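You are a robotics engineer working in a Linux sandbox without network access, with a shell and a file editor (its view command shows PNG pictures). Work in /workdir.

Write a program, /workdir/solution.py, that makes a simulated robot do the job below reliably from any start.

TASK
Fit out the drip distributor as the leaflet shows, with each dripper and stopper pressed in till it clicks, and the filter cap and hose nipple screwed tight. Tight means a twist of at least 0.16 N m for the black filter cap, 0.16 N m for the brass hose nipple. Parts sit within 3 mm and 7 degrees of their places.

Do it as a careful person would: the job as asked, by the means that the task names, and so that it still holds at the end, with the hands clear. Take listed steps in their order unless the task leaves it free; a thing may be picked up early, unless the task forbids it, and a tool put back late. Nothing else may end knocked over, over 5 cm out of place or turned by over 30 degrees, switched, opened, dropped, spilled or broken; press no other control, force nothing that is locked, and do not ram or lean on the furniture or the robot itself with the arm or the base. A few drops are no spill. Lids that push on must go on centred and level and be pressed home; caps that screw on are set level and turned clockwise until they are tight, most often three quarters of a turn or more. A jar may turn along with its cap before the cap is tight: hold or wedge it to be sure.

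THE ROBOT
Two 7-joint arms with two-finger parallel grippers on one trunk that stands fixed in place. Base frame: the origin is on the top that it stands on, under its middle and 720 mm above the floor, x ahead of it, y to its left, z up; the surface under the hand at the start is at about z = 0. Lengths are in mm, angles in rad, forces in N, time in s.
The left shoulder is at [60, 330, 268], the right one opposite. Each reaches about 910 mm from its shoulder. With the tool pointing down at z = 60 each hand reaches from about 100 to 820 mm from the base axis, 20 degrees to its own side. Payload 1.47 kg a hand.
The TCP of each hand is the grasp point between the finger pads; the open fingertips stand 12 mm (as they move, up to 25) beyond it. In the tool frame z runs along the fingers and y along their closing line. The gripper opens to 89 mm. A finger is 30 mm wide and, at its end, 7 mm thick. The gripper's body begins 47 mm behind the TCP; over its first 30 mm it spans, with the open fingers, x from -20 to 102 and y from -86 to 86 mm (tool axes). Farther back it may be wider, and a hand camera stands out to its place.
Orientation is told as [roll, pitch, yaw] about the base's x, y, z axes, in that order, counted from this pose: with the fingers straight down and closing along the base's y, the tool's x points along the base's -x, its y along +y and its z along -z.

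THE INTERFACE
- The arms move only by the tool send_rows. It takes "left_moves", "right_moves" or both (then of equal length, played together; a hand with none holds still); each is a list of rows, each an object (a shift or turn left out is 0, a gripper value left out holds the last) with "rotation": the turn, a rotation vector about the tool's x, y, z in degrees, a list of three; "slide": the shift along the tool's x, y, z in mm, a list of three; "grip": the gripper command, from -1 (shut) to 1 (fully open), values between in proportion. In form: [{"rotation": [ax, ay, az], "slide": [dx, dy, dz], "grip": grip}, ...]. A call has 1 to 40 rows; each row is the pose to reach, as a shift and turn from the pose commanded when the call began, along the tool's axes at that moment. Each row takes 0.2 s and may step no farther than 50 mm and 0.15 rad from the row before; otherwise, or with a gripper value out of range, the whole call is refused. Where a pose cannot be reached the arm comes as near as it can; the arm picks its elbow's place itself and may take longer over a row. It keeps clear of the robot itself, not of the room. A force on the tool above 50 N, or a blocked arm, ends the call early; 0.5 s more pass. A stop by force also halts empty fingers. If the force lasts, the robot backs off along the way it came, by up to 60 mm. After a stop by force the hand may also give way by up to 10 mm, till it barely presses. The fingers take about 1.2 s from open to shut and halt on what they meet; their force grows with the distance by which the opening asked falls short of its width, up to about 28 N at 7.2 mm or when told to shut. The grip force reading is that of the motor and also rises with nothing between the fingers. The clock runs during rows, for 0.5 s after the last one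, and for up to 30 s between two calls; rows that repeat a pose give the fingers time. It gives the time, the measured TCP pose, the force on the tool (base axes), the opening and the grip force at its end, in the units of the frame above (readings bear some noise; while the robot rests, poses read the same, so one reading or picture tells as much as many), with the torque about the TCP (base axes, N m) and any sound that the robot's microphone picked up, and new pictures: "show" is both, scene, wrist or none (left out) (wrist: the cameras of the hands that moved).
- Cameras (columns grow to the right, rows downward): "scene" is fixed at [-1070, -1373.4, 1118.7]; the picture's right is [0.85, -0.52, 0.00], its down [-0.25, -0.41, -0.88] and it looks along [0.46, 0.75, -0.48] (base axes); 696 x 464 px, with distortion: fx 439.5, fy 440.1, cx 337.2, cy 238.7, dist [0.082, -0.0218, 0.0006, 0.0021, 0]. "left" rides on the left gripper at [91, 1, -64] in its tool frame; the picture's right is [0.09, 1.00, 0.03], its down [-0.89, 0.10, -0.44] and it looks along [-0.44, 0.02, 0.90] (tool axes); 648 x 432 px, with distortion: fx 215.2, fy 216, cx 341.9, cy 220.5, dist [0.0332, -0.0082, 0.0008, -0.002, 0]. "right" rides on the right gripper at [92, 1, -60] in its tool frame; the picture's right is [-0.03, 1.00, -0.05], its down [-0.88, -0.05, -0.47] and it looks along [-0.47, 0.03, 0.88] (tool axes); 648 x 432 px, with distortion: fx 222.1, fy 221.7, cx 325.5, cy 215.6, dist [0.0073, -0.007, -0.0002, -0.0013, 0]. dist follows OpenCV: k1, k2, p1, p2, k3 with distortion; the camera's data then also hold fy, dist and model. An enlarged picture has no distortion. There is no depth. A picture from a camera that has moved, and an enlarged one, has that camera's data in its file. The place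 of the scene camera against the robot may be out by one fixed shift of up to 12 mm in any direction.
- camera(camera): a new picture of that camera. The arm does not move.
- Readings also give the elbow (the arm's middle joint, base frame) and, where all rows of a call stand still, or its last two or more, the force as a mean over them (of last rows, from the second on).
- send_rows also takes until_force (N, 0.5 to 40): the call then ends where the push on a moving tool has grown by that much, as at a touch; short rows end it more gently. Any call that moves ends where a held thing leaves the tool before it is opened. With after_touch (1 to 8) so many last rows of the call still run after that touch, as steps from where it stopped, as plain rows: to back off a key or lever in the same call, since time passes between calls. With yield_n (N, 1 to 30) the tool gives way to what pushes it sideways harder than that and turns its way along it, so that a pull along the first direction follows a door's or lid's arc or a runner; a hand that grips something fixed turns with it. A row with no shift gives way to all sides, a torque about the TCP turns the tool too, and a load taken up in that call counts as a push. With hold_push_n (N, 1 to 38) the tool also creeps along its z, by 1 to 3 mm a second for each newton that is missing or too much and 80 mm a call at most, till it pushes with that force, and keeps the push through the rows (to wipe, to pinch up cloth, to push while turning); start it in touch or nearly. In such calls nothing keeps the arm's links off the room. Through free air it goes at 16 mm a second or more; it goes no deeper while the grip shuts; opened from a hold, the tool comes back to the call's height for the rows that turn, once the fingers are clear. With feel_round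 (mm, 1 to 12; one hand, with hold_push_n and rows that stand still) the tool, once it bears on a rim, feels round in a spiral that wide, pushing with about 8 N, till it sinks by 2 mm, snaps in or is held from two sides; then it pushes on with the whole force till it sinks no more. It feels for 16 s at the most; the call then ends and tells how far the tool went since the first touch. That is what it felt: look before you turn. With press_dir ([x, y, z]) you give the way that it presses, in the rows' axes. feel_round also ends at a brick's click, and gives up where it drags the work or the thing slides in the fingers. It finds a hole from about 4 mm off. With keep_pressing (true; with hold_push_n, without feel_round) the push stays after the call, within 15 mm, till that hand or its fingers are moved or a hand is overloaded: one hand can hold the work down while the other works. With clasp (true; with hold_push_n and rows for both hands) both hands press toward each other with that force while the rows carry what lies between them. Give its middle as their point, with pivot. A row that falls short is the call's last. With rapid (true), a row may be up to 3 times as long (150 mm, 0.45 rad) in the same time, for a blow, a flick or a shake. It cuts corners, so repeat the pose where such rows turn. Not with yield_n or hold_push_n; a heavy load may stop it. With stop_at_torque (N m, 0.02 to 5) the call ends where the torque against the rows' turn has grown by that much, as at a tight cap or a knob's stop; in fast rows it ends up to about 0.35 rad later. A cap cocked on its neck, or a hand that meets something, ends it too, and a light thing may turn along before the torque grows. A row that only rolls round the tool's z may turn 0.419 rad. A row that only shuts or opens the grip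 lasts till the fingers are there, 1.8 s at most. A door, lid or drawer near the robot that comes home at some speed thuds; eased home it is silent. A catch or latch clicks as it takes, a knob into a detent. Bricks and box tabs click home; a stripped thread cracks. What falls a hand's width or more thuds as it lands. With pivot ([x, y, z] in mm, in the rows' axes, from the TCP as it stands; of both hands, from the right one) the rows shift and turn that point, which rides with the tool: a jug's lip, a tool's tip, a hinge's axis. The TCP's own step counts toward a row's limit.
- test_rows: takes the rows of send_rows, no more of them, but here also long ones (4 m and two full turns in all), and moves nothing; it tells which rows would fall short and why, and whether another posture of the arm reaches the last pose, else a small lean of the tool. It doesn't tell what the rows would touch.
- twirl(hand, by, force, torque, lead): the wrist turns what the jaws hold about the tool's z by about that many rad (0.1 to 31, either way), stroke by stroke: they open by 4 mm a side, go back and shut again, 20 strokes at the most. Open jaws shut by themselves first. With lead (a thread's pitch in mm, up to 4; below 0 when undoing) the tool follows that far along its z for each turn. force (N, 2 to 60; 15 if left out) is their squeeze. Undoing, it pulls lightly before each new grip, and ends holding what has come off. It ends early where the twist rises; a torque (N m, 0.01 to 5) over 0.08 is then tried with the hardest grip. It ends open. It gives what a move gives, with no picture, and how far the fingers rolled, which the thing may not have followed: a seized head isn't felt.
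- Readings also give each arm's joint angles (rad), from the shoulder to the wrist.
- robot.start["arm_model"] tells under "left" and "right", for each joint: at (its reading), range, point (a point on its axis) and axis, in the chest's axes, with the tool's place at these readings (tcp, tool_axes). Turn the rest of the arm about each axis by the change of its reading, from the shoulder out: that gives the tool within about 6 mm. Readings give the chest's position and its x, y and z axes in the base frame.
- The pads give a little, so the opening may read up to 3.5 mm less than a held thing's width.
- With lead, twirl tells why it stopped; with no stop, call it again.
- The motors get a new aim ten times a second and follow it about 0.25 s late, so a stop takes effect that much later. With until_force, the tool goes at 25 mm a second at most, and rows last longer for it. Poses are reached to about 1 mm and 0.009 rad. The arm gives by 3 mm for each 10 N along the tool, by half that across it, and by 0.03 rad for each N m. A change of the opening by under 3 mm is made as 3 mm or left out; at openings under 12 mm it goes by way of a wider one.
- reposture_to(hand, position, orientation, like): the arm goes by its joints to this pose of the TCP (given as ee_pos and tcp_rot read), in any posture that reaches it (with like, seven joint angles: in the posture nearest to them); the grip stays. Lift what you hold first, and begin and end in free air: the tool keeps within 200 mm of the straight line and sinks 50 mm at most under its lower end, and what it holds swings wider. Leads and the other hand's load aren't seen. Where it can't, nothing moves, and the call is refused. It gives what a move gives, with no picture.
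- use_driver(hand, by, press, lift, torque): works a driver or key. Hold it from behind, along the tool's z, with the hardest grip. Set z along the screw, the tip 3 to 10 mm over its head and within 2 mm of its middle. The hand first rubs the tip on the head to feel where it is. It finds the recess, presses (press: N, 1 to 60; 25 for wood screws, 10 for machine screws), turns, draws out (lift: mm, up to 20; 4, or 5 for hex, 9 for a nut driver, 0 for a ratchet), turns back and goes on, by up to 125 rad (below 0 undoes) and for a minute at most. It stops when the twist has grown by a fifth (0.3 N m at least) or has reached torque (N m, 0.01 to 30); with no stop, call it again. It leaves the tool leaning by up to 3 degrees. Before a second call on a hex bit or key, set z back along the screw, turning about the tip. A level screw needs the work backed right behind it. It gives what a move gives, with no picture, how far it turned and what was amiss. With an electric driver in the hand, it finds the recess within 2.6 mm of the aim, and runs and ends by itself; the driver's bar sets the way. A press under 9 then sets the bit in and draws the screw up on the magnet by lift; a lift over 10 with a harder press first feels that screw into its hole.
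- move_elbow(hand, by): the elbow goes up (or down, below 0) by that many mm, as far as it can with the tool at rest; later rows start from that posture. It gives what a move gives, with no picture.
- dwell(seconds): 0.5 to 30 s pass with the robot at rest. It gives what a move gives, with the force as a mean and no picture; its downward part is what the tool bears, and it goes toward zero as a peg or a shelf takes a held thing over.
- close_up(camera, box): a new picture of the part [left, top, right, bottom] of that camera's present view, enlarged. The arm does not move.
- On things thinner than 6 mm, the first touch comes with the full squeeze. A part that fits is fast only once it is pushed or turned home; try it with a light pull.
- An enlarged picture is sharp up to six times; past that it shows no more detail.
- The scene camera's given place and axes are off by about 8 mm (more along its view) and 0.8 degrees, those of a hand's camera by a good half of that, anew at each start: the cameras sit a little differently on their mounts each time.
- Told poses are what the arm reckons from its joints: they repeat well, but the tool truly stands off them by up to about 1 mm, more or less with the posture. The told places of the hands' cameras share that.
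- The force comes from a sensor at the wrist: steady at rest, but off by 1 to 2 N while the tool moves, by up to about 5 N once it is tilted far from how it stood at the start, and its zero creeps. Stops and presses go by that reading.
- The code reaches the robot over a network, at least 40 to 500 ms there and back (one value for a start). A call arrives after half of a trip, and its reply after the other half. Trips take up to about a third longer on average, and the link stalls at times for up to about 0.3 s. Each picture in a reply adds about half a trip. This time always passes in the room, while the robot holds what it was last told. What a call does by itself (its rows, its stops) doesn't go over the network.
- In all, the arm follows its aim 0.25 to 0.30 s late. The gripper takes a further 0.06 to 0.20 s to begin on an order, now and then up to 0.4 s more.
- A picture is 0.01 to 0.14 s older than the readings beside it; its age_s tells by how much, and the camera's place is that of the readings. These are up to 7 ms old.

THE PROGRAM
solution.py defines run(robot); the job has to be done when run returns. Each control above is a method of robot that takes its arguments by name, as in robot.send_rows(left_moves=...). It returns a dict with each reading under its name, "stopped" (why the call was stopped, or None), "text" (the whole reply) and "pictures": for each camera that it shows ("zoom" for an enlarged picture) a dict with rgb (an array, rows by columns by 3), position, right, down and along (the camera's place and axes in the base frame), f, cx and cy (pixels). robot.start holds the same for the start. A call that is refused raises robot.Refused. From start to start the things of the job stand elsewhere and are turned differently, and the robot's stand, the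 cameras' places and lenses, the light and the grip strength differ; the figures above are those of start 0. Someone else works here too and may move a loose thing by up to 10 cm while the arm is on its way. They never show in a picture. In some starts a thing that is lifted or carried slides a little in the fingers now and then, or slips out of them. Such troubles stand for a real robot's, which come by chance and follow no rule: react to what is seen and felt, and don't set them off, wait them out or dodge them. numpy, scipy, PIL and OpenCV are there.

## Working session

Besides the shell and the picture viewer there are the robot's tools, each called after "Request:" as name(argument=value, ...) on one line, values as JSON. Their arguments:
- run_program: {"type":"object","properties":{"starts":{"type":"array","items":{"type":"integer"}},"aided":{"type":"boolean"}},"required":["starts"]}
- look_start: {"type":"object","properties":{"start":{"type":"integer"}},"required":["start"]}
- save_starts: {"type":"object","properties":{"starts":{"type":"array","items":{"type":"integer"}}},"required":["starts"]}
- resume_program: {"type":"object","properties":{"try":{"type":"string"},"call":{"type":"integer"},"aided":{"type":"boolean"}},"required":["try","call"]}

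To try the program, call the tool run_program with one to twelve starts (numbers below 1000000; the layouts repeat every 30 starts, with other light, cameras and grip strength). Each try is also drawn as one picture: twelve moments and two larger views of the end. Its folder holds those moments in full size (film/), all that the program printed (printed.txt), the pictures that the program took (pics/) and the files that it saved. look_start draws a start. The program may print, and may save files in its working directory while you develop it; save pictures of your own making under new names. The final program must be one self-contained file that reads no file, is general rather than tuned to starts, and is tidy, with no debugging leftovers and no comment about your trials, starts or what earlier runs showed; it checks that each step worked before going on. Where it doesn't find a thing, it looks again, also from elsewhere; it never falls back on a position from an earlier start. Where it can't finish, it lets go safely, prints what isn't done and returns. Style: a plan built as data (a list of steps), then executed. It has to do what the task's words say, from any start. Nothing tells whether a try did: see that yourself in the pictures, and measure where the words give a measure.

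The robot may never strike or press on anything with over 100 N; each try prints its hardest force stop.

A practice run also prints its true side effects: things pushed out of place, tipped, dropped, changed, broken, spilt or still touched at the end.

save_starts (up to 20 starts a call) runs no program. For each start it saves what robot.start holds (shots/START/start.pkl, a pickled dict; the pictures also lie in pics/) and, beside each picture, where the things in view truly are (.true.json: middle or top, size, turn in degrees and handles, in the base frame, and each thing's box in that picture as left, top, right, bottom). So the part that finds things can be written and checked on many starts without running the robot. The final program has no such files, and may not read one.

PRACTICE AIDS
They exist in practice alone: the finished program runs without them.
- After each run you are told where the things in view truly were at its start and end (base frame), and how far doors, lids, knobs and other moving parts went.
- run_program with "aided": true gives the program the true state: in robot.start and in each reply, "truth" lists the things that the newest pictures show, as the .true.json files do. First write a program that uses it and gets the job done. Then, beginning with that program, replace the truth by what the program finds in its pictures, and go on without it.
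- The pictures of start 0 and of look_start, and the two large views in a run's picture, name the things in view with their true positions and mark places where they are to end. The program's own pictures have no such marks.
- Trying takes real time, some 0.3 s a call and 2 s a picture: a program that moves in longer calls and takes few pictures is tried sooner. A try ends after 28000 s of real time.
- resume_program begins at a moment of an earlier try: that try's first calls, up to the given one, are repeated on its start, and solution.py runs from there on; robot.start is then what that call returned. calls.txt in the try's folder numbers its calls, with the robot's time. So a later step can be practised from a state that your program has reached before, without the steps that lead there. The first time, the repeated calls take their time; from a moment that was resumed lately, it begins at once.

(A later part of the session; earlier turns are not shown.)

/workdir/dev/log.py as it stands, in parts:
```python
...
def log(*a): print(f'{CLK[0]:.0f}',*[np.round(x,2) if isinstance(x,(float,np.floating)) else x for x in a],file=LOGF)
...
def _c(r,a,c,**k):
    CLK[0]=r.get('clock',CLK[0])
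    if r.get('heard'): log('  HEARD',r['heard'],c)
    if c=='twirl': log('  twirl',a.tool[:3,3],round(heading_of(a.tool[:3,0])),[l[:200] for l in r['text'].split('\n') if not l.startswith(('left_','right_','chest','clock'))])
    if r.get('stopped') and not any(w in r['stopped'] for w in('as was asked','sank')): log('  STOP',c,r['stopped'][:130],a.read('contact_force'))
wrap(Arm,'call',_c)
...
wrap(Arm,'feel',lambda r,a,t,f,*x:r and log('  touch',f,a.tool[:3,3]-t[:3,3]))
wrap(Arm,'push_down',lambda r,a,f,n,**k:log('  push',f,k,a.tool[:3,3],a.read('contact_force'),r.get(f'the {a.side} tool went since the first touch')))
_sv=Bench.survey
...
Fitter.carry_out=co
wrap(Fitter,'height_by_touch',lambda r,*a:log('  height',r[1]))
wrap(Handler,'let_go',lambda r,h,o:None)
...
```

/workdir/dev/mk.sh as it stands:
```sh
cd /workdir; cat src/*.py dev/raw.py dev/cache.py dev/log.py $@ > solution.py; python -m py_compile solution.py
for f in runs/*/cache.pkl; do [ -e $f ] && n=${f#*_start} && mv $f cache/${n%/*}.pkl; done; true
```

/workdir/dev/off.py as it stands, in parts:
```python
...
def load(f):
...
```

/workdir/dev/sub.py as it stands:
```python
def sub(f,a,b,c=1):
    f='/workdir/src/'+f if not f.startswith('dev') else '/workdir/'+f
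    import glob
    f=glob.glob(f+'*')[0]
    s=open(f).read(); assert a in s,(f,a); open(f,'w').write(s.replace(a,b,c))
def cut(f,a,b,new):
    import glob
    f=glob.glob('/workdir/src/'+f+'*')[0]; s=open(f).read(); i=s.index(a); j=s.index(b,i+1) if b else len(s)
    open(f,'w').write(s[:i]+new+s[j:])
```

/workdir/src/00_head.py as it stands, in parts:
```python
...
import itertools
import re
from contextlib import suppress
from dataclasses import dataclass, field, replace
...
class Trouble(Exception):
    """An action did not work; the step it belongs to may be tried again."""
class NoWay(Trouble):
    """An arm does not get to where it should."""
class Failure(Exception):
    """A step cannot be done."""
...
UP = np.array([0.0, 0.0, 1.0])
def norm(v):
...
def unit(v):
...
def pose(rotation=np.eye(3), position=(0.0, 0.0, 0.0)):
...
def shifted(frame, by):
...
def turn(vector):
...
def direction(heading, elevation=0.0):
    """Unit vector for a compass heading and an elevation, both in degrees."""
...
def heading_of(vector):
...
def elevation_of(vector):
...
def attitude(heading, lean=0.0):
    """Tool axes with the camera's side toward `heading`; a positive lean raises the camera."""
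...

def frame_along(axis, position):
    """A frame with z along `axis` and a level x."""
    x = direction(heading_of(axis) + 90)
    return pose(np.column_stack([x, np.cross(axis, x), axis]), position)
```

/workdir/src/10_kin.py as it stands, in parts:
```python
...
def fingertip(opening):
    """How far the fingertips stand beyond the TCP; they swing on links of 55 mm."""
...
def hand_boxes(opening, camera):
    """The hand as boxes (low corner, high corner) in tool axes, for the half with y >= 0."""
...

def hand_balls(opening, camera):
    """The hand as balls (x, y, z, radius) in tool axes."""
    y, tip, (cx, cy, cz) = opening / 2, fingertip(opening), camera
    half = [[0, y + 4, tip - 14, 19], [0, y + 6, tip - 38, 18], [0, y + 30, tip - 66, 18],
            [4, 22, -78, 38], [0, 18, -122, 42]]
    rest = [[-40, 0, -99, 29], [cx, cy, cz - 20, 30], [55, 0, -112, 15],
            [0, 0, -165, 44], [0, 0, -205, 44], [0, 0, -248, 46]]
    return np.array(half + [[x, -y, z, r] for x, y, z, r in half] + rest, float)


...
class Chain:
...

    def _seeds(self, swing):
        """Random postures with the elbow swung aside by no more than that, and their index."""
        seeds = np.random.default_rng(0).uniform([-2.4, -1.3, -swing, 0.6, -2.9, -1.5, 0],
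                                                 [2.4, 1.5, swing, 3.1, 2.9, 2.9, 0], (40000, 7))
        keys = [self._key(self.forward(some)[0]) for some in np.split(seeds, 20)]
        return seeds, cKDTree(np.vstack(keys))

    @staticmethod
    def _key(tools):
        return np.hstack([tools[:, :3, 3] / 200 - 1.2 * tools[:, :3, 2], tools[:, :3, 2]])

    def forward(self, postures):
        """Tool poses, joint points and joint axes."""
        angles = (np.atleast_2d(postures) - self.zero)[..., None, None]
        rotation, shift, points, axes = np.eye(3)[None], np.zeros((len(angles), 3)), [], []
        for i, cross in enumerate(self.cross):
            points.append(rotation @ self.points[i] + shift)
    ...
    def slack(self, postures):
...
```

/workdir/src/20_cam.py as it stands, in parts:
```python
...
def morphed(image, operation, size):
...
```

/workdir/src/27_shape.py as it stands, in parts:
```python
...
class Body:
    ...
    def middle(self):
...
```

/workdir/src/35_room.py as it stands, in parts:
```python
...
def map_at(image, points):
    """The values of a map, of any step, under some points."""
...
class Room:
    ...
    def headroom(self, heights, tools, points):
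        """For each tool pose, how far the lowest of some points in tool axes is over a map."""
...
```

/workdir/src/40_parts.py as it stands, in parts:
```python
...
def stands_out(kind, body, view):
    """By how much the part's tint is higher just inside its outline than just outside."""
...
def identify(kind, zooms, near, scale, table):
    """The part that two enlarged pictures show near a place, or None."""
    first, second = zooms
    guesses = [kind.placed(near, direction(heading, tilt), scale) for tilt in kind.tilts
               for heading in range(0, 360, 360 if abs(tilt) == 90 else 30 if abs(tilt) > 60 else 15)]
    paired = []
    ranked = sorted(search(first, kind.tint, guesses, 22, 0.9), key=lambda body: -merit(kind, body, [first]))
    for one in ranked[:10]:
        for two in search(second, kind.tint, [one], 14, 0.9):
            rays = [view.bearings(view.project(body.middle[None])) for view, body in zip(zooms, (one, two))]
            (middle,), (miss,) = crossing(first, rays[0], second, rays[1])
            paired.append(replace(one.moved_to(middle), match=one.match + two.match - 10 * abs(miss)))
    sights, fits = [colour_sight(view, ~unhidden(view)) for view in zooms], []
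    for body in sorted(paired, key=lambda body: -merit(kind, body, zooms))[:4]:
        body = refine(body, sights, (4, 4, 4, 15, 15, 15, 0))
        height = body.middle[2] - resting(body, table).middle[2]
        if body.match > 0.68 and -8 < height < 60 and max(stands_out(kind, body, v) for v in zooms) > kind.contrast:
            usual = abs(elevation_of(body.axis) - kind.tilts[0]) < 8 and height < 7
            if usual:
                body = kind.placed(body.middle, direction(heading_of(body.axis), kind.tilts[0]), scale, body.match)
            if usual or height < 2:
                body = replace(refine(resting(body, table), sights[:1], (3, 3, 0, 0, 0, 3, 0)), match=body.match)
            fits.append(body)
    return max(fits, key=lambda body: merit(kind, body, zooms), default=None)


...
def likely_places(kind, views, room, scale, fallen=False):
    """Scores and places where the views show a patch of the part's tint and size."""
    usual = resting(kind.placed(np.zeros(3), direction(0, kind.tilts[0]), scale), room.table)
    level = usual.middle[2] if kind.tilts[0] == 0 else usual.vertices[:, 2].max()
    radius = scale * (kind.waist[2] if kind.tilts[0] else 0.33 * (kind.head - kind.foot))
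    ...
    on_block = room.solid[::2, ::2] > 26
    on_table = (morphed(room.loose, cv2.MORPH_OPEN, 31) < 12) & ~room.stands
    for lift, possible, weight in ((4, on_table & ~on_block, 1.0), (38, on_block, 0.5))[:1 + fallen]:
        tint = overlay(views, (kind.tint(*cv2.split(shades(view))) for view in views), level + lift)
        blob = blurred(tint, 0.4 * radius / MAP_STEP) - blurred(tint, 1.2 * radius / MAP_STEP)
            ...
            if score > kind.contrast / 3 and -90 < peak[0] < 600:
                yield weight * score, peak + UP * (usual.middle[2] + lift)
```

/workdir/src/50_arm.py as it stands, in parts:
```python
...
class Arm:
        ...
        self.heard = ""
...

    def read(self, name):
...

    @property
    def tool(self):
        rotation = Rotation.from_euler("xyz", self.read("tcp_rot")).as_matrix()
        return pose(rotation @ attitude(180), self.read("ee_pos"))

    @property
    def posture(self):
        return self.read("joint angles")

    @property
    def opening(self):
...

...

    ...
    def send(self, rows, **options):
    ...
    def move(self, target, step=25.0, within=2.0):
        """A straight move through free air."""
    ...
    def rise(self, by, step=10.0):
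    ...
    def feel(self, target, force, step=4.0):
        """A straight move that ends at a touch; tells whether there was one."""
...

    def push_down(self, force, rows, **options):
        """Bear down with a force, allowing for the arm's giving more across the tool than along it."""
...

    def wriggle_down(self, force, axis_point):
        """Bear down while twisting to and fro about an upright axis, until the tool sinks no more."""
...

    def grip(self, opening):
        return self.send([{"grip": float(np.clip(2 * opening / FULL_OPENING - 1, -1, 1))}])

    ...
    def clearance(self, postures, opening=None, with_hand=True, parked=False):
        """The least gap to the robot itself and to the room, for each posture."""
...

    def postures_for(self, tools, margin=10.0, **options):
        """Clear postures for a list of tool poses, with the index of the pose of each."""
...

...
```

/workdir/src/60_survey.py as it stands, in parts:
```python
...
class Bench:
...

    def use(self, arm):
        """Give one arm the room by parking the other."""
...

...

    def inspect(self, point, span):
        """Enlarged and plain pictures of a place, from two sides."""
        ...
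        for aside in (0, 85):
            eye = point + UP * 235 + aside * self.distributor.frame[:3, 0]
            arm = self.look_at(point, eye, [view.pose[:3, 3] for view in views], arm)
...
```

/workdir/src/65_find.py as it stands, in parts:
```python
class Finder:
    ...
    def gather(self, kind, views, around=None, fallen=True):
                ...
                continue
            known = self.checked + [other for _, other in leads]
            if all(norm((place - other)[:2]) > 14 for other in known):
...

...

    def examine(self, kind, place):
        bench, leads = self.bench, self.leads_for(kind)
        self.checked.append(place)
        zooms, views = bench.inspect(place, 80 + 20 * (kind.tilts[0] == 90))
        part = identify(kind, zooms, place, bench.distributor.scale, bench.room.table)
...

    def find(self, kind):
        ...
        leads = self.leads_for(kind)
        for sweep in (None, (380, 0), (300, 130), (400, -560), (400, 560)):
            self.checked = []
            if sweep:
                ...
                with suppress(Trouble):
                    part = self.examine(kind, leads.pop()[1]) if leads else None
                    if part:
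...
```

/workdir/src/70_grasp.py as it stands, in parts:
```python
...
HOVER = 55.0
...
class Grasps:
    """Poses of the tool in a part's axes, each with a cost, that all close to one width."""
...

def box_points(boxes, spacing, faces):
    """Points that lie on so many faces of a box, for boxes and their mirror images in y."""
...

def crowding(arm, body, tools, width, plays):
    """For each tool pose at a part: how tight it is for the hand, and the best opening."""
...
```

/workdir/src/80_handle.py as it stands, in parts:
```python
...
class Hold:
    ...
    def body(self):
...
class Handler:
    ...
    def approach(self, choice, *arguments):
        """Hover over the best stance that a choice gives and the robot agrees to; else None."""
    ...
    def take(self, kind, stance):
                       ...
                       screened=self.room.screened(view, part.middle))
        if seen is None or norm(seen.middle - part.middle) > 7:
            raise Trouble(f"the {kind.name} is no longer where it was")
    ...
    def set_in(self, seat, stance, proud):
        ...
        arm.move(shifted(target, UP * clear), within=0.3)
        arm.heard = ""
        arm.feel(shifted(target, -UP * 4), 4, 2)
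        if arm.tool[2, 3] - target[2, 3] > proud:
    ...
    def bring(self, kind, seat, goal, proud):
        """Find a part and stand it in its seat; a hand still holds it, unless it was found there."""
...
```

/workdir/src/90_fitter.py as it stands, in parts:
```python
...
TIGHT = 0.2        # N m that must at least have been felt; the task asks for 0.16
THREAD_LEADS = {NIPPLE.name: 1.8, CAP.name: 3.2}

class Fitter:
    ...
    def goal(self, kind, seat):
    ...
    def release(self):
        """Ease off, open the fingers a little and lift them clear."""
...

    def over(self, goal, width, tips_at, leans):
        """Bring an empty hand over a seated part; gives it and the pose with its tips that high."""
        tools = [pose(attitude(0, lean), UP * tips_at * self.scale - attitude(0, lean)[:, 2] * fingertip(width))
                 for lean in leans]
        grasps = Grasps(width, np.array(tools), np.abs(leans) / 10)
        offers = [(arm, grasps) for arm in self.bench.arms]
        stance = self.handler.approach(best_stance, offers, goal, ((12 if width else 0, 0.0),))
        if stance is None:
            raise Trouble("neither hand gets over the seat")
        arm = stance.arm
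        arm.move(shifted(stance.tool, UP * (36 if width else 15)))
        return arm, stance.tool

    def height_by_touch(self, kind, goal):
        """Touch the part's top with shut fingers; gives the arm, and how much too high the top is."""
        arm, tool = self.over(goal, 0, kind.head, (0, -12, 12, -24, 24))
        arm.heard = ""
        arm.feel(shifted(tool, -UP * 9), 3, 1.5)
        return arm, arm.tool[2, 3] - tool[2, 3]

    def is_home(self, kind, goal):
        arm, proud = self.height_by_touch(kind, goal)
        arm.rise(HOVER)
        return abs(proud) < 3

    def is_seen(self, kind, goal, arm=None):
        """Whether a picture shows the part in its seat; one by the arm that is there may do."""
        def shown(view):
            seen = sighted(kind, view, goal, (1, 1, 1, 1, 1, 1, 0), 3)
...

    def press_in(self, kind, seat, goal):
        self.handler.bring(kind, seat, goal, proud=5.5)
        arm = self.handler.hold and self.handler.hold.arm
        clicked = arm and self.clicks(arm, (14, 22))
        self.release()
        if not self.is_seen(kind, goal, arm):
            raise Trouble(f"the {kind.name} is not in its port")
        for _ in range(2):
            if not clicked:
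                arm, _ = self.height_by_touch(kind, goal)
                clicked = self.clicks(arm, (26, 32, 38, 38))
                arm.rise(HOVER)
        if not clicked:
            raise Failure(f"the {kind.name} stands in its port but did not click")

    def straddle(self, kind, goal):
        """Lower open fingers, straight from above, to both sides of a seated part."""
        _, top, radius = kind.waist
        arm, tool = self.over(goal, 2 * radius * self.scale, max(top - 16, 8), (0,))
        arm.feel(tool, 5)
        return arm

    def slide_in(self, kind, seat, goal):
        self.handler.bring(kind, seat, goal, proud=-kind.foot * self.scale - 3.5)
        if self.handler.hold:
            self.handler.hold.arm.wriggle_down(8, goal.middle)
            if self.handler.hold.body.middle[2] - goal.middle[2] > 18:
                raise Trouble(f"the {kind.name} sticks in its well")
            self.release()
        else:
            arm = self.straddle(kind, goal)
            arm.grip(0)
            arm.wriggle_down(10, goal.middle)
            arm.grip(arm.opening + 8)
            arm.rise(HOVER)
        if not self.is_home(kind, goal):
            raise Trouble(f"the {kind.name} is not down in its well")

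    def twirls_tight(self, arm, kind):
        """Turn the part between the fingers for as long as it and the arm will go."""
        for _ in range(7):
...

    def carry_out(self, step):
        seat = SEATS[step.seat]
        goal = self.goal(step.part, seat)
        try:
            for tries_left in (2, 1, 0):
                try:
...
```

```bash
cd /workdir && cat > /tmp/e1.py <<'E'
exec(open('dev/sub.py').read())
# ---- arm
cut('50','    def push_down','    def wriggle_down','''    def push_down(self, force, rows, slant=0.0, **options):
        way = unit(slant - UP)
        self.send([{}] * rows, hold_push_n=-force * way[2], press_dir=(way @ self.tool[:3, :3]).tolist(),
                  **options)

    def push_for_click(self, forces):
        """Bear down with growing force until there is a click.

        The arm also gives sideways under load, so each push is slanted to undo the last side force."""
        slant = np.zeros(3)
        for force in forces:
            if not self.clicked:
                self.push_down(force, 8, slant)
                slant[:2] += np.clip(0.5 * self.read("contact_force")[:2] / force, -0.25, 0.25)

''')
sub('50','''    @property
    def camera(self):''','''    @property
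    def clicked(self):
        return "snap" in self.heard or "click" in self.heard

    @property
    def camera(self):''')
sub('50','''    def grip(self, opening):''','''    def roll(self, angle, step, advance=0.0, **options):
        """Turn about the tool's z by so many degrees, in steps; tells why that was stopped."""
        count = int(abs(angle) / step) + 1
        return self.send([{"rotation": [0, 0, angle * t], "slide": [0, 0, advance * t]}
                          for t in np.arange(1, count + 1) / count], **options)["stopped"] or ""

    def grip(self, opening):''')
sub('50','''    def postures_for(self''','''    def free_stroke(self):
        """Where a roll of the hand about its z may begin from here, and how long it may be."""
        angles = np.arange(-120, 121, 10)
        postures = self.posture - np.radians(angles)[:, None] * np.eye(7)[6]
        tools = np.array([rolled(self.tool, angle) for angle in angles])
        bulk = box_points(hand_boxes(self.opening, self.camera[:3, 3])[3:], 15, 1)
        gaps = np.min([self.clearance(postures, with_hand=False), 60 * self.chain.slack(postures),
                       self.room.headroom(self.room.margined, tools, bulk)], axis=0)
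        for length in (120, 60, 40):
            gap, _, first = max((min(40, gaps[(angles >= first) & (angles <= first + length)].min()),
                                 -abs(first + length / 2), first) for first in range(-length, 1, 10))
            if gap > 4:
                return first, length
        raise NoWay(f"the {self.side} hand has no room to roll")

    def postures_for(self''')
sub('00','''def frame_along''','''def rolled(frame, angle):
    return frame @ pose(turn(UP * np.radians(angle)))


def roll_between(frame, other):
    return heading_of(other[:3, 0] @ frame[:3, :3])


def frame_along''')
sub('00','import re\n','')
# box_points belongs with the hand's shape
s=open('src/70_grasp.py').read(); i=s.index('def box_points'); j=s.index('def crowding'); bp=s[i:j]
open('src/70_grasp.py','w').write(s[:i]+s[j:]); sub('10','def hand_balls',bp+'def hand_balls')
# ---- fitter
cut('90','    def over(','    def is_seen','''    def over(self, goal, width, tips_at, leans):
        """Bring an empty hand over a seated part; gives it and the pose with its tips that high."""
        tools = [pose(attitude(0, lean), UP * tips_at * self.scale - attitude(0, lean)[:, 2] * fingertip(width))
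                 for lean in leans]
        grasps = Grasps(width, np.array(tools), np.abs(leans) / 4)
        offers = [(arm, grasps) for arm in self.bench.arms]
        stance = self.handler.approach(best_stance, offers, goal, ((12 if width else 0, 0.0),))
        if stance is None:
            raise Trouble("neither hand gets over the seat")
        stance.arm.move(shifted(stance.tool, UP * 36))
        return stance.arm, stance.tool

    def touch(self, kind, goal):
        """Touch a seated part's top with shut fingers; gives the arm and how much too high it is."""
        arm, tool = self.over(goal, 0, kind.head, (0, -12, 12, -24, 24))
        if not arm.feel(shifted(tool, UP * 8), 3):
            arm.feel(shifted(tool, -UP * 7), 3, 1.5)
        proud = arm.tool[2, 3] - tool[2, 3]
        if proud < -4:
            raise Trouble(f"the {kind.name} is not in its seat")
        return arm, proud

    def is_home(self, kind, goal):
        arm, proud = self.touch(kind, goal)
        arm.rise(HOVER)
        return proud < 2.5

''')
cut('90','    @staticmethod\n    def clicks','    def carry_out','''    def press_in(self, kind, seat, goal):
        self.handler.bring(kind, seat, goal, proud=5.5)
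        arm = self.handler.hold and self.handler.hold.arm
        if arm:
            arm.push_for_click((10, 17, 24))
        self.release()
        if not self.is_seen(kind, goal, arm):
            raise Trouble(f"the {kind.name} is not in its port")
        for _ in range(3):
            if not self.bench.clicked:
                arm, _ = self.touch(kind, goal)
                arm.push_for_click((15, 27, 33, 38, 38))
                arm.rise(HOVER)
        if not self.bench.clicked:
            raise Failure(f"the {kind.name} stands in its port but did not click")

    def straddle(self, kind, goal):
        """Lower open fingers, straight from above, to both sides of a seated part."""
        _, top, radius = kind.waist
        arm, tool = self.over(goal, 2 * radius * self.scale, max(top - 16, 8), (0,))
        if arm.feel(tool, 5):
            arm.rise(1)
        return arm

    def slide_in(self, kind, seat, goal):
        self.handler.bring(kind, seat, goal, proud=-kind.foot * self.scale - 3.5)
        for _ in range(3):
            if self.handler.hold:
                self.handler.hold.arm.wriggle_down(8, goal.middle)
                if self.handler.hold.body.middle[2] - goal.middle[2] > 18:
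                    raise Trouble(f"the {kind.name} sticks in its well")
                self.release()
            else:
                arm = self.straddle(kind, goal)
                arm.grip(0)
                arm.wriggle_down(10, goal.middle)
                arm.grip(arm.opening + 8)
                arm.rise(HOVER)
            if self.is_home(kind, goal):
                return
        raise Failure(f"the {kind.name} does not go down in its well")

    def turns_tight(self, arm, kind):
        """Turn the part between the fingers clockwise, stroke by stroke, until the twist is felt."""
        first, length = arm.free_stroke()
        start, width = rolled(arm.tool, first), 2 * kind.waist[2] * self.scale
        pitch = THREAD_LEADS[kind.name] * self.scale / 360
        for _ in range(1800 // length):
            arm.roll(roll_between(arm.tool, start), 23)
            arm.move(start, within=0.5)
            arm.grip(0)
            if arm.opening < 0.7 * width:
                return False
            stopped = arm.roll(length, 8, length * pitch, stop_at_torque=TIGHTENING)
            twist = abs(arm.read("torque")[2])
            arm.grip(width + 9)
            if "torque" in stopped and twist >= TIGHT:
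                return True
            if "torque" not in stopped and roll_between(start, arm.tool) < 35:
                return False
        return False

    def screw_on(self, kind, seat, goal):
        self.handler.bring(kind, seat, goal, proud=(3.5 * THREAD_LEADS[kind.name] + 3) * self.scale)
        self.release()
        for _ in range(8):
            arm, tight = self.straddle(kind, goal), False
            self.bench.room.missed.append(arm.tool)
            with suppress(Trouble):
                tight = self.turns_tight(arm, kind)
            arm.grip(2 * kind.waist[2] * self.scale + 12)
            arm.rise(HOVER)
            if self.is_home(kind, goal) and tight:
                return
        raise Failure(f"the {kind.name} could not be screwed down tight")

''')
sub('90','''        goal = self.goal(step.part, seat)
''','''        goal = self.goal(step.part, seat)
        self.bench.listen()
''')
sub('60','''    def use(self, arm):''','''    @property
    def clicked(self):
        return any(arm.clicked for arm in self.arms)

    def listen(self):
        """Forget the sounds heard so far."""
        for arm in self.arms:
            arm.heard = ""

    def use(self, arm):''')
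sub('80','''        arm.heard = ""
''','''        self.bench.listen()
''')
sub('80','''        if seen is None or norm(seen.middle - part.middle) > 7:''','''        if seen is None or norm(seen.middle - part.middle) > 7 or stands_out(kind, seen, view) < kind.contrast / 3:''')
E
python /tmp/e1.py; grep -h "touch 4\|push 9" runs/02[027]*/log.txt -A0 | head -0; for f in runs/027*/log.txt; do grep -m1 -A30 "STEP filter cap" $f | grep "touch 4\|push 9" | head -2; grep -m1 -A60 "STEP hose" $f | grep "touch 4\|push 9" | head -2; done
```

```text
418   touch 4 [ 0.5 -0.9 17.5]
128   touch 4 [-0.1 -0.4 16.3]
133   push 9 {'feel_round': 4} [ 269.4 -257.4   74.6] [1.  0.7 0.7] [1.4, -0.8, -5.2]
334   touch 4 [ 0.2  0.1 14.8]
64   touch 4 [-0.3 -0.6 11. ]
260   touch 4 [ 0.6 -0.  36.5]
413   touch 4 [ 0.2  0.4 13.6]
605   touch 4 [-0.3  0.4 12.4]
64   touch 4 [ 0.5  0.2 15. ]
81   push 9 {'feel_round': 4} [229.9 479.   67.8] [-6.   2.8  7.6] [-0.4, 0.3, -0.5]
517   touch 4 [-0.8  0.5 13.5]
165   touch 4 [-0.  -0.5 12.1]
410   touch 4 [ 0.3 -0.6 30.3]
406   touch 4 [ 0.3 -0.2 14.3]
111   touch 4 [ 0.3 -0.1 15.6]
122   push 9 {'feel_round': 4} [ 206.7 -129.9   66. ] [-0.2 -0.2  0.5] [1.0, 1.8, -4.8]
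387   touch 4 [-0.5 -0.2 13.3]
126   touch 4 [ 0.6  0.9 10.5]
310   touch 4 [-0.6 -0.3  3.6]
353   touch 4 [ 0.4  0.2 16.9]
512   touch 4 [-0.4 -0.2  3.1]
55   touch 4 [-0.5  0.2 15.2]
73   push 9 {'feel_round': 4} [224.2 594.   75.7] [-8.7  8.3  5.1] [0.6, -0.1, -0.7]
```

```bash
cd /workdir && cat > /tmp/e2.py <<'E'
exec(open('dev/sub.py').read())
cut('90','    def is_home','    def is_seen','''    def excess_height(self, kind, goal):
        arm, proud = self.touch(kind, goal)
        arm.rise(HOVER)
        return proud

''')
cut('90','    def straddle','    def turns_tight','''    def straddle(self, kind, goal, tips_at):
        """Lower open fingers, straight from above, to both sides of a seated part."""
        arm, tool = self.over(goal, 2 * kind.waist[2] * self.scale, tips_at, (0,))
        if arm.feel(tool, 5):
            arm.rise(1)
        return arm

    def slide_in(self, kind, seat, goal):
        self.handler.bring(kind, seat, goal, proud=-kind.foot * self.scale - 3.5)
        if self.handler.hold:
            self.handler.hold.arm.wriggle_down(8, goal.middle)
            if self.handler.hold.body.middle[2] - goal.middle[2] > 18:
                raise Trouble(f"the {kind.name} sticks in its well")
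            self.release()
        for _ in range(4):
            proud = self.excess_height(kind, goal)
            if proud < HOME_WITHIN:
                return
            arm = self.straddle(kind, goal, 4 + proud)
            arm.grip(0)
            arm.wriggle_down(10, goal.middle)
            arm.grip(arm.opening + 8)
            arm.rise(HOVER)
        raise Failure(f"the {kind.name} does not go down in its well")

''')
sub('90','self.straddle(kind, goal), False','self.straddle(kind, goal, max(kind.waist[1] - 16, 3)), False')
sub('90','if self.is_home(kind, goal) and tight:','if self.excess_height(kind, goal) < HOME_WITHIN and tight:')
sub('90','arm.move(start, within=0.5)','arm.move(start)')
sub('90','THREAD_LEADS =','HOME_WITHIN = 2.7  # mm that a part may feel too high\nTHREAD_LEADS =')
# identification
sub('40','''        if body.match > 0.68 and -8 < height < 60 and max(stands_out(kind, body, v) for v in zooms) > kind.contrast:
            usual = abs(elevation_of(body.axis) - kind.tilts[0]) < 8 and height < 7
''','''        usual = abs(elevation_of(body.axis) - kind.tilts[0]) < 8 and height < 7
        distinct = max(stands_out(kind, body, view) for view in zooms) > kind.contrast
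        if body.match > (0.68 if usual else 0.77) and -8 < height < 60 and distinct:
''')
sub('40','''    on_table = (morphed(room.loose, cv2.MORPH_OPEN, 31) < 12) & ~room.stands
    for lift, possible, weight in ((4, on_table & ~on_block, 1.0), (38, on_block, 0.5))[:1 + fallen]:
''','''    on_table = ~on_block & ~room.stands
    bulky = morphed(np.minimum(room.loose, room.carved), cv2.MORPH_OPEN, 31) > 12
    for lift, possible, weight in ((4, on_table, 1.0), (38, on_block, 0.5))[:1 + fallen]:
''')
sub('40','''                yield weight * score, peak''','''                yield weight * score / (1 + 4 * map_at(bulky, peak)), peak''')
s=open('dev/log.py').read()
s=s.replace("    if c=='twirl'","    if k.get('stop_at_torque'): log('  twirl',a.tool[:3,3],round(heading_of(a.tool[:3,0])),len(k[a.side+'_moves']),a.opening,a.read('contact_force'),round(a.read('torque')[2],2),(r['stopped'] or '')[:70])\n    if c=='twirl'")
s=s.replace("lambda r,a,f,n,**k:log('  push',f,k,a.tool[:3,3],a.read('contact_force'),r.get(f'the {a.side} tool went since the first touch'))","lambda r,a,f,n,*s,**k:log('  push',f,k,a.tool[:3,3],a.read('contact_force'),k and a.readings.get(f'the {a.side} tool went since the first touch'))")
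s=s.replace("'height_by_touch'","'touch'").replace("('as was asked','sank')","('as was asked','sank','amount asked')")
open('dev/log.py','w').write(s)
E
python /tmp/e2.py; python dev/t14.py; ls shots | head -50; ls cache
```

```text
30 red:2,0,1 green:0 blue:0,1 white:2,0 brass:0 mesh:0 black:0
32 red:2,1,0 green:0 blue:1,0 white:0,1 brass:0 mesh:0 black:0
34 red:0,1,2 green:0 blue:1,0 white:1,0 brass:0 mesh:0 black:0
36 red:2,0,1 green:0 blue:1,0 white:1,0 brass:0 mesh:0 black:1
39 red:0,1,2 green:0 blue:0,1 white:2,3 brass:0 mesh:0 black:1
42 red:1,0,2 green:0 blue:1,0 white:2,1 brass:0 mesh:0 black:2
46 red:1,0,2 green:0 blue:0,1 white:0,1 brass:0 mesh:1 black:1
55 red:1,0,2 green:0 blue:0,1 white:0,2 brass:0 mesh:1 black:1
0
1
10
1003
1004
1005
1006
1007
1008
1009
1010
1011
1012
11
12
13
14
15
16
17
18
19
2
20
21
22
23
24
25
26
27
28
29
3
30
31
37
39
4
46
5
55
6
60
67
7
8
9
90
97
30.pkl
32.pkl
34.pkl
36.pkl
39.pkl
42.pkl
46.pkl
55.pkl
```

```bash
cd /workdir && python - <<'E'
import json,glob,numpy as np
N=('red dripper','green dripper','blue dripper','white stopper','brass hose nipple','mesh filter','black filter cap')
first=True
for n in range(30):
    T={}
    for f in glob.glob(f'shots/{n}/**/*.true.json',recursive=True):
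        J=json.load(open(f)); J=J['things'] if isinstance(J,dict) else J
        for t in J: T[t['name'],tuple(t.get('centre',t.get('top',())))]=t
    d=[k[1] for k in T if 'distributor' in k[0]]
    if not d: print(n,'none'); continue
    d=d[0]; own=[k[1][1]-d[1] for k in T if k[0] in N]
    oth=sorted([(round(k[1][1]-d[1]),k[0]) for k in T if k[0] not in N and 'distributor' not in k[0]],key=lambda x:abs(x[0]))
    print(n,len(own),round(min(own)),round(max(own)),oth[:4])
E
```

```text
0 none
1 none
2 10 -343 79 [(-478, 'red valve disc'), (-498, 'brass spreader'), (-601, 'pump piston leaflet'), (-632, 'black piston nut')]
3 8 -415 144 [(285, 'steel hoop'), (-439, 'red valve disc'), (-452, 'brass spreader'), (-520, 'pump piston leaflet')]
4 9 -296 276 [(-328, 'red valve disc'), (-347, 'brass spreader'), (381, 'steel hoop'), (390, 'pressing plate')]
5 10 -466 -25 [(-524, 'brass spreader'), (-531, 'red valve disc'), (-564, 'pump piston leaflet'), (-631, 'black piston nut')]
6 10 -526 56 [(206, 'steel hoop'), (230, 'pressing plate'), (-528, 'brass spreader'), (-609, 'red valve disc')]
7 11 -435 92 [(-409, 'brass spreader'), (-512, 'red valve disc'), (-536, 'pump piston leaflet'), (-572, 'black piston nut')]
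8 10 -497 21 [(-526, 'brass spreader'), (-576, 'red valve disc'), (-688, 'black piston nut'), (-702, 'new leather')]
9 11 -354 320 [(349, 'steel hoop'), (-388, 'brass spreader'), (-483, 'black piston nut'), (-654, 'split leather')]
10 8 -392 241 [(310, 'steel hoop'), (377, 'pressing plate'), (-398, 'brass spreader'), (-474, 'red valve disc')]
11 9 -375 57 [(-395, 'brass spreader'), (-482, 'red valve disc'), (-519, 'pump piston leaflet'), (-549, 'black piston nut')]
12 11 -468 121 [(295, 'steel hoop'), (316, 'pressing plate'), (416, 'red yoke'), (-467, 'brass spreader')]
13 11 -382 116 [(323, 'steel hoop'), (-409, 'brass spreader'), (-479, 'red valve disc'), (-486, 'pump piston leaflet')]
14 11 -406 212 [(-416, 'brass spreader'), (-538, 'black piston nut'), (-655, 'new leather'), (-734, 'split leather')]
15 11 -419 182 [(322, 'steel hoop'), (346, 'pressing plate'), (-450, 'red valve disc'), (-465, 'brass spreader')]
16 11 -403 233 [(-447, 'brass spreader'), (-483, 'red valve disc'), (-510, 'pump piston leaflet'), (-520, 'black piston nut')]
17 11 -409 86 [(265, 'steel hoop'), (368, 'pressing plate'), (-482, 'brass spreader'), (-717, 'split leather')]
18 10 -426 147 [(-452, 'brass spreader'), (-483, 'red valve disc'), (-517, 'pump piston leaflet'), (-541, 'black piston nut')]
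19 10 -324 260 [(-374, 'red valve disc'), (-379, 'brass spreader'), (-462, 'pump piston leaflet'), (-495, 'black piston nut')]
20 10 -336 169 [(-274, 'brass spreader'), (-391, 'red valve disc'), (419, 'steel hoop'), (-445, 'pump piston leaflet')]
21 11 -387 165 [(359, 'steel hoop'), (-407, 'brass spreader'), (-453, 'red valve disc'), (-525, 'black piston nut')]
22 11 -397 164 [(-467, 'red valve disc'), (-471, 'brass spreader'), (-522, 'black piston nut'), (-529, 'pump piston leaflet')]
23 none
24 none
25 9 -390 292 [(-408, 'red valve disc'), (-420, 'brass spreader'), (-511, 'pump piston leaflet'), (-534, 'black piston nut')]
26 11 -479 90 [(282, 'steel hoop'), (-523, 'brass spreader')]
27 9 -206 251 [(-278, 'brass spreader'), (-326, 'red valve disc'), (402, 'steel hoop'), (411, 'pressing plate')]
28 11 -488 124 [(283, 'steel hoop'), (-496, 'brass spreader'), (-562, 'red valve disc')]
29 11 -340 235 [(-360, 'brass spreader'), (381, 'steel hoop'), (-449, 'black piston nut'), (-670, 'split leather')]
```

```bash
cd /workdir && cat > /tmp/e3.py <<'E'
exec(open('dev/sub.py').read())
sub('65','known = self.checked + [other for _, other in leads]','known = [*self.checked, *bench.room.fitted[:, :3], *(other for _, other in leads)]')
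sub('65','def examine(self, kind, place):','def examine(self, kind, place, side):')
sub('65','80 + 20 * (kind.tilts[0] == 90))','80 + 20 * (kind.tilts[0] == 90), side)')
sub('65','''        for sweep in (None, (380, 0), (300, 130), (400, -560), (400, 560)):
''','''        for attempt, sweep in enumerate((None, (380, 0), (300, -130), (340, 130), (400, -560), (400, 560))):
''')
sub('65','leads.pop()[1]) if','leads.pop()[1], 100 * attempt) if')
sub('60','def inspect(self, point, span):','def inspect(self, point, span, side=0.0):')
sub('60','aside * self.distributor.frame[:3, 0]','aside * direction(side) @ self.distributor.frame[:3, :3].T')
E
python /tmp/e3.py; sh dev/mk.sh; df -h /workdir | tail -1; du -sh runs
```

```text
/dev/vda        252G  5.2G   76G   7% /
3.5G	runs
```

Request:
run_program(starts=[30,36,46,55,31,33,35,37])

```text
start 30: the program ran to its end; ended at 1587 s after 1053 calls; force stops 0; side effects: none; picture: runs/030_start30/film.png
truly, at the start (base frame, mm): red dripper middle [232.0, -726.0, 10.0], turned 132.0 degrees; green dripper middle [390.0, -518.0, 10.0], turned -103.0 degrees; white stopper middle [118.0, -653.0, 8.0], turned -164.0 degrees; red dripper middle [62.0, -598.0, 10.0], turned 45.0 degrees; blue dripper middle [406.0, -671.0, 10.0], turned -113.0 degrees; white stopper middle [463.0, -687.0, 8.0], turned -175.0 degrees; red dripper middle [192.0, -650.0, 12.0], turned -96.0 degrees; blue dripper middle [259.0, -545.0, 12.0], turned 175.0 degrees; black filter cap middle [164.0, -419.0, 20.0], turned 86.0 degrees; brass hose nipple middle [183.0, -299.0, 12.0], turned -159.0 degrees; steel hoop middle [417.0, 14.0, 8.0], turned -38.0 degrees; pressing plate middle [245.0, -13.0, 48.0], turned -111.0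 degrees; red yoke middle [303.0, 139.0, 8.0], turned 4.0 degrees; brass spreader middle [327.0, -708.0, 10.0], turned -65.0 degrees; drip distributor leaflet middle [524.0, -376.0, 127.0], turned -82.0 degrees; black piston nut middle [383.0, -864.0, 7.0], turned -109.0 degrees
truly, at the end (base frame, mm): red dripper middle [283.0, -439.0, 60.0], turned -124.0 degrees; green dripper middle [390.0, -518.0, 10.0], turned -103.0 degrees; white stopper middle [118.0, -653.0, 8.0], turned -164.0 degrees; red dripper middle [336.0, -480.0, 60.0], turned -151.0 degrees; blue dripper middle [406.0, -671.0, 10.0], turned -113.0 degrees; white stopper middle [463.0, -687.0, 8.0], turned -175.0 degrees; red dripper middle [319.0, -339.0, 60.0], turned -47.0 degrees; blue dripper middle [259.0, -545.0, 12.0], turned 175.0 degrees; black filter cap middle [304.0, -276.0, 71.0], turned -156.0 degrees; brass hose nipple middle [253.0, -247.0, 60.0], turned 86.0 degrees
Stopped: the blue dripper could not be brought to its seat. Not done: blue dripper at the front port 1, blue dripper at the front port 4, green dripper at the back port 2, white stopper at the front port 2, white stopper at the back port 3.

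start 36: the program ran to its end; ended at 1671 s after 1038 calls; force stops 0; side effects: none; picture: runs/030_start36/film.png
truly, at the start (base frame, mm): mesh filter middle [244.0, -32.0, 24.0], turned 173.0 degrees; red dripper middle [196.0, -437.0, 9.0], turned 168.0 degrees; green dripper middle [159.0, -589.0, 8.0], turned -136.0 degrees; white stopper middle [133.0, -540.0, 6.0], turned -104.0 degrees; red dripper middle [376.0, -614.0, 7.0], turned 87.0 degrees; blue dripper middle [112.0, -450.0, 7.0], turned -78.0 degrees; white stopper middle [367.0, -554.0, 6.0], turned -67.0 degrees; red dripper middle [168.0, -423.0, 7.0], turned -102.0 degrees; blue dripper middle [367.0, -486.0, 7.0], turned 126.0 degrees; black filter cap middle [401.0, -117.0, 16.0], turned -1.0 degrees; drip distributor leaflet middle [588.0, -88.0, 125.0], turned -79.0 degrees; steel hoop middle [344.0, 118.0, 7.0], turned -101.0 degrees; red valve disc middle [289.0, -697.0, 3.0], turned -39.0 degrees; brass spreader middle [274.0, -616.0, 8.0], turned -72.0 degrees; split leather middle [227.0, -966.0, 4.0], turned -130.0 degrees; red yoke middle [300.0, 265.0, 6.0], turned -16.0 degrees
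truly, at the end (base frame, mm): red dripper middle [258.0, -231.0, 54.0], turned 40.0 degrees; green dripper middle [261.0, -275.0, 54.0], turned -31.0 degrees; white stopper middle [264.0, -319.0, 50.0], turned -33.0 degrees; red dripper middle [220.0, -322.0, 54.0], turned -25.0 degrees; blue dripper middle [223.0, -365.0, 54.0], turned -8.0 degrees; white stopper middle [217.0, -278.0, 50.0], turned -11.0 degrees; red dripper middle [266.0, -363.0, 54.0], turned -22.0 degrees; blue dripper middle [214.0, -234.0, 54.0], turned -27.0 degrees; black filter cap middle [247.0, -172.0, 64.0], turned -164.0 degrees; brass hose nipple middle [201.0, -143.0, 54.0], turned -126.0 degrees; berry press leaflet middle [549.0, 427.0, 125.0], turned -86.0 degrees; berry press pan middle [210.0, 406.0, 88.0], turned -86.0 degrees
The drip distributor is fitted out.

start 46: the program ran to its end; ended at 1819 s after 1270 calls; force stops 0; side effects: none; picture: runs/030_start46/film.png
truly, at the start (base frame, mm): mesh filter middle [82.0, 736.0, 19.0], turned 106.0 degrees; red dripper middle [442.0, 221.0, 1.0], turned 178.0 degrees; green dripper middle [2.0, 203.0, 1.0], turned 103.0 degrees; red dripper middle [169.0, 128.0, 1.0], turned 96.0 degrees; blue dripper middle [379.0, 267.0, 1.0], turned -13.0 degrees; white stopper middle [271.0, 100.0, -1.0], turned 93.0 degrees; red dripper middle [210.0, 263.0, 8.0], turned 48.0 degrees; blue dripper middle [380.0, 200.0, 1.0], turned -24.0 degrees; black filter cap middle [326.0, 477.0, 11.0], turned 93.0 degrees; brass hose nipple middle [367.0, 337.0, 3.0], turned 114.0 degrees; drip distributor leaflet middle [551.0, 503.0, 126.0], turned -99.0 degrees; pump piston leaflet middle [532.0, -7.0,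 126.0], turned -86.0 degrees; black piston nut middle [391.0, -17.0, -2.0], turned -91.0 degrees; red valve disc middle [303.0, 20.0, -4.0], turned -61.0 degrees; steel hoop middle [378.0, 825.0, -1.0], turned -57.0 degrees; new leather middle [367.0, -227.0, -3.0], turned -122.0 degrees
truly, at the end (base frame, mm): red dripper middle [256.0, 466.0, 53.0], turned 4.0 degrees; green dripper middle [260.0, 418.0, 53.0], turned -19.0 degrees; white stopper middle [211.0, 414.0, 48.0], turned 161.0 degrees; red dripper middle [267.0, 320.0, 53.0], turned -77.0 degrees; blue dripper middle [207.0, 463.0, 53.0], turned 133.0 degrees; white stopper middle [264.0, 369.0, 48.0], turned 43.0 degrees; red dripper middle [215.0, 365.0, 53.0], turned 82.0 degrees; blue dripper middle [218.0, 316.0, 53.0], turned -64.0 degrees; black filter cap middle [242.0, 533.0, 64.0], turned 13.0 degrees; brass hose nipple middle [191.0, 564.0, 53.0], turned -131.0 degrees
The drip distributor is fitted out.

start 55: the program ran to its end; ended at 1377 s after 932 calls; force stops 0; side effects: none; picture: runs/030_start55/film.png
truly, at the start (base frame, mm): mesh filter middle [176.0, 774.0, 22.0], turned 110.0 degrees; red dripper middle [55.0, 234.0, 3.0], turned 95.0 degrees; green dripper middle [322.0, 277.0, 3.0], turned 7.0 degrees; white stopper middle [344.0, 92.0, 1.0], turned -94.0 degrees; red dripper middle [456.0, 261.0, 3.0], turned 138.0 degrees; blue dripper middle [181.0, 277.0, 14.0], turned -6.0 degrees; white stopper middle [395.0, 274.0, 1.0], turned -25.0 degrees; red dripper middle [3.0, 210.0, 3.0], turned -166.0 degrees; blue dripper middle [60.0, 153.0, 3.0], turned -169.0 degrees; black filter cap middle [362.0, 564.0, 13.0], turned -55.0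 degrees; brass hose nipple middle [105.0, 727.0, 6.0], turned -67.0 degrees; pump piston leaflet middle [489.0, -29.0, 116.0], turned -92.0 degrees; red valve disc middle [289.0, 74.0, -2.0], turned -81.0 degrees; black piston nut middle [315.0, -52.0, 0.0], turned -57.0 degrees; pressing plate middle [246.0, 887.0, 43.0], turned -95.0 degrees; brass spreader middle [197.0, 62.0, 3.0], turned -137.0 degrees
truly, at the end (base frame, mm): red dripper middle [270.0, 474.0, 56.0], turned -60.0 degrees; green dripper middle [268.0, 424.0, 56.0], turned -55.0 degrees; white stopper middle [266.0, 375.0, 51.0], turned 16.0 degrees; red dripper middle [216.0, 376.0, 56.0], turned 124.0 degrees; blue dripper middle [220.0, 476.0, 56.0], turned -108.0 degrees; white stopper middle [218.0, 426.0, 51.0], turned -12.0 degrees; red dripper middle [264.0, 325.0, 56.0], turned 29.0 degrees; blue dripper middle [214.0, 327.0, 56.0], turned 1.0 degrees; black filter cap middle [264.0, 542.0, 67.0], turned 86.0 degrees; brass hose nipple middle [215.0, 580.0, 56.0], turned 103.0 degrees; wire guard middle [452.0, -369.0, 44.0], turned 178.0 degrees
The drip distributor is fitted out.

start 31: the program ran to its end; ended at 1819 s after 1315 calls; force stops 0; side effects: none; picture: runs/030_start31/film.png
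truly, at the start (base frame, mm): mesh filter middle [382.0, 400.0, 20.0], turned -13.0 degrees; red dripper middle [337.0, 148.0, 3.0], turned -39.0 degrees; green dripper middle [431.0, 221.0, 3.0], turned 143.0 degrees; white stopper middle [491.0, 269.0, 1.0], turned 131.0 degrees; red dripper middle [130.0, 172.0, 5.0], turned -56.0 degrees; blue dripper middle [143.0, 264.0, 5.0], turned 103.0 degrees; white stopper middle [193.0, 272.0, 1.0], turned 174.0 degrees; red dripper middle [402.0, 107.0, 3.0], turned -89.0 degrees; blue dripper middle [435.0, 275.0, 3.0], turned -96.0 degrees; black filter cap middle [240.0, 804.0, 12.0], turned 22.0 degrees; brass hose nipple middle [417.0, 562.0, 5.0], turned 112.0 degrees; pump piston leaflet middle [527.0, -41.0, 129.0], turned -97.0 degrees; red valve disc middle [361.0, 32.0, -2.0], turned -150.0 degrees; black piston nut middle [328.0, -109.0, 0.0], turned -138.0 degrees; brass spreader middle [168.0, 98.0, 2.0], turned -157.0 degrees; drip distributor leaflet middle [685.0, 425.0, 129.0], turned -99.0 degrees
truly, at the end (base frame, mm): red dripper middle [329.0, 336.0, 53.0], turned -56.0 degrees; green dripper middle [340.0, 429.0, 53.0], turned 26.0 degrees; white stopper middle [294.0, 435.0, 48.0], turned -69.0 degrees; red dripper middle [346.0, 476.0, 53.0], turned -34.0 degrees; blue dripper middle [283.0, 341.0, 53.0], turned -81.0 degrees; white stopper middle [335.0, 382.0, 48.0], turned -102.0 degrees; red dripper middle [288.0, 388.0, 53.0], turned -78.0 degrees; blue dripper middle [299.0, 481.0, 53.0], turned 157.0 degrees; black filter cap middle [345.0, 541.0, 64.0], turned 112.0 degrees; brass hose nipple middle [302.0, 579.0, 53.0], turned -108.0 degrees; wire guard middle [464.0, -378.0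, 44.0], turned 173.0 degrees
The drip distributor is fitted out.

start 33: the program ran to its end; ended at 1813 s after 1271 calls; force stops 0; side effects: none; picture: runs/030_start33/film.png
truly, at the start (base frame, mm): mesh filter middle [27.0, 549.0, 20.0], turned 148.0 degrees; red dripper middle [376.0, 205.0, 4.0], turned -100.0 degrees; green dripper middle [184.0, 82.0, 4.0], turned -133.0 degrees; white stopper middle [327.0, 103.0, 2.0], turned -77.0 degrees; white stopper middle [277.0, 53.0, 2.0], turned 96.0 degrees; red dripper middle [47.0, 158.0, 4.0], turned -118.0 degrees; blue dripper middle [125.0, 204.0, 4.0], turned 25.0 degrees; black filter cap middle [203.0, 612.0, 13.0], turned -5.0 degrees; brass hose nipple middle [318.0, 520.0, 6.0], turned -85.0 degrees; pump piston leaflet middle [521.0, -52.0, 137.0], turned -85.0 degrees; drip distributor leaflet middle [559.0, 468.0, 137.0], turned -79.0 degrees; red valve disc middle [331.0, 29.0, -1.0], turned -67.0 degrees; black piston nut middle [379.0, -126.0, 2.0], turned -109.0 degrees; brass spreader middle [148.0, 16.0, 5.0], turned -141.0 degrees; new leather middle [348.0, -242.0, 0.0], turned -116.0 degrees
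truly, at the end (base frame, mm): red dripper middle [235.0, 415.0, 51.0], turned -50.0 degrees; green dripper middle [239.0, 370.0, 51.0], turned -56.0 degrees; white stopper middle [194.0, 366.0, 47.0], turned 25.0 degrees; red dripper middle [247.0, 281.0, 51.0], turned -29.0 degrees; blue dripper middle [190.0, 411.0, 51.0], turned -110.0 degrees; white stopper middle [243.0, 326.0, 47.0], turned 42.0 degrees; red dripper middle [198.0, 321.0, 51.0], turned -32.0 degrees; blue dripper middle [203.0, 277.0, 51.0], turned 33.0 degrees; black filter cap middle [221.0, 475.0, 62.0], turned -143.0 degrees; brass hose nipple middle [174.0, 503.0, 51.0], turned -109.0 degrees
The drip distributor is fitted out.

start 35: the program ran to its end; ended at 1593 s after 1131 calls; force stops 0; side effects: none; picture: runs/030_start35/film.png
truly, at the start (base frame, mm): mesh filter middle [37.0, 523.0, 17.0], turned 140.0 degrees; red dripper middle [359.0, 91.0, 1.0], turned 77.0 degrees; green dripper middle [79.0, 205.0, 1.0], turned 155.0 degrees; white stopper middle [139.0, 230.0, 0.0], turned -43.0 degrees; red dripper middle [272.0, 82.0, 1.0], turned -131.0 degrees; blue dripper middle [91.0, 138.0, 2.0], turned 62.0 degrees; red dripper middle [439.0, 268.0, 1.0], turned -31.0 degrees; blue dripper middle [232.0, 252.0, 1.0], turned -91.0 degrees; black filter cap middle [345.0, 319.0, 10.0], turned 16.0 degrees; brass hose nipple middle [333.0, 494.0, 4.0], turned -31.0 degrees; drip distributor leaflet middle [480.0, 548.0, 123.0], turned -78.0 degrees; pump piston leaflet middle [528.0, -16.0, 123.0], turned -83.0 degrees; red valve disc middle [363.0, 17.0, -3.0], turned -58.0 degrees; brass spreader middle [261.0, 24.0, 3.0], turned -71.0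 degrees; black piston nut middle [376.0, -83.0, 0.0], turned -74.0 degrees; new leather middle [352.0, -175.0, -1.0], turned -25.0 degrees
truly, at the end (base frame, mm): red dripper middle [196.0, 352.0, 47.0], turned 27.0 degrees; green dripper middle [233.0, 399.0, 47.0], turned -33.0 degrees; white stopper middle [238.0, 357.0, 43.0], turned 11.0 degrees; red dripper middle [243.0, 314.0, 47.0], turned 18.0 degrees; blue dripper middle [201.0, 309.0, 47.0], turned -59.0 degrees; white stopper middle [191.0, 394.0, 43.0], turned -27.0 degrees; red dripper middle [228.0, 442.0, 47.0], turned -34.0 degrees; blue dripper middle [185.0, 436.0, 47.0], turned 153.0 degrees; black filter cap middle [213.0, 499.0, 57.0], turned -142.0 degrees; brass hose nipple middle [167.0, 524.0, 47.0], turned 61.0 degrees
The drip distributor is fitted out.

start 37: the program ran to its end; ended at 2271 s after 1274 calls; force stops 0; side effects: none; picture: runs/030_start37/film.png
truly, at the start (base frame, mm): mesh filter middle [249.0, 170.0, 25.0], turned -21.0 degrees; red dripper middle [380.0, -94.0, 8.0], turned 45.0 degrees; green dripper middle [303.0, -255.0, 9.0], turned 126.0 degrees; white stopper middle [234.0, -75.0, 7.0], turned -15.0 degrees; red dripper middle [130.0, -77.0, 9.0], turned 97.0 degrees; blue dripper middle [314.0, -175.0, 9.0], turned -20.0 degrees; white stopper middle [215.0, -207.0, 7.0], turned 150.0 degrees; red dripper middle [10.0, -183.0, 9.0], turned 76.0 degrees; blue dripper middle [334.0, -92.0, 9.0], turned -80.0 degrees; black filter cap middle [28.0, 197.0, 17.0], turned 35.0 degrees; brass hose nipple middle [302.0, 273.0, 11.0], turned -60.0 degrees; drip distributor leaflet middle [548.0, 181.0, 129.0], turned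 -90.0 degrees; pump piston leaflet middle [458.0, -355.0, 129.0], turned -86.0 degrees; red valve disc middle [266.0, -331.0, 4.0], turned -58.0 degrees; brass spreader middle [155.0, -228.0, 9.0], turned -119.0 degrees; black piston nut middle [228.0, -391.0, 6.0], turned -100.0 degrees
truly, at the end (base frame, mm): mesh filter middle [173.0, 179.0, 53.0], turned -63.0 degrees; red dripper middle [380.0, -94.0, 8.0], turned 45.0 degrees; green dripper middle [303.0, -255.0, 9.0], turned 126.0 degrees; white stopper middle [234.0, -75.0, 7.0], turned -15.0 degrees; red dripper middle [130.0, -77.0, 9.0], turned 97.0 degrees; blue dripper middle [314.0, -175.0, 9.0], turned -20.0 degrees; white stopper middle [215.0, -207.0, 7.0], turned 150.0 degrees; red dripper middle [10.0, -183.0, 9.0], turned 76.0 degrees; blue dripper middle [334.0, -92.0, 9.0], turned -80.0 degrees; black filter cap middle [173.0, 180.0, 66.0], turned -29.0 degrees; brass hose nipple middle [125.0, 209.0, 56.0], turned -29.0 degrees
Stopped: the filter cap could not be screwed down tight. Not done: filter cap at the well, red dripper at the back port 1, red dripper at the front port 3, red dripper at the back port 4, blue dripper at the front port 1, blue dripper at the front port 4, green dripper at the back port 2, white stopper at the front port 2, white stopper at the back port 3.
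```

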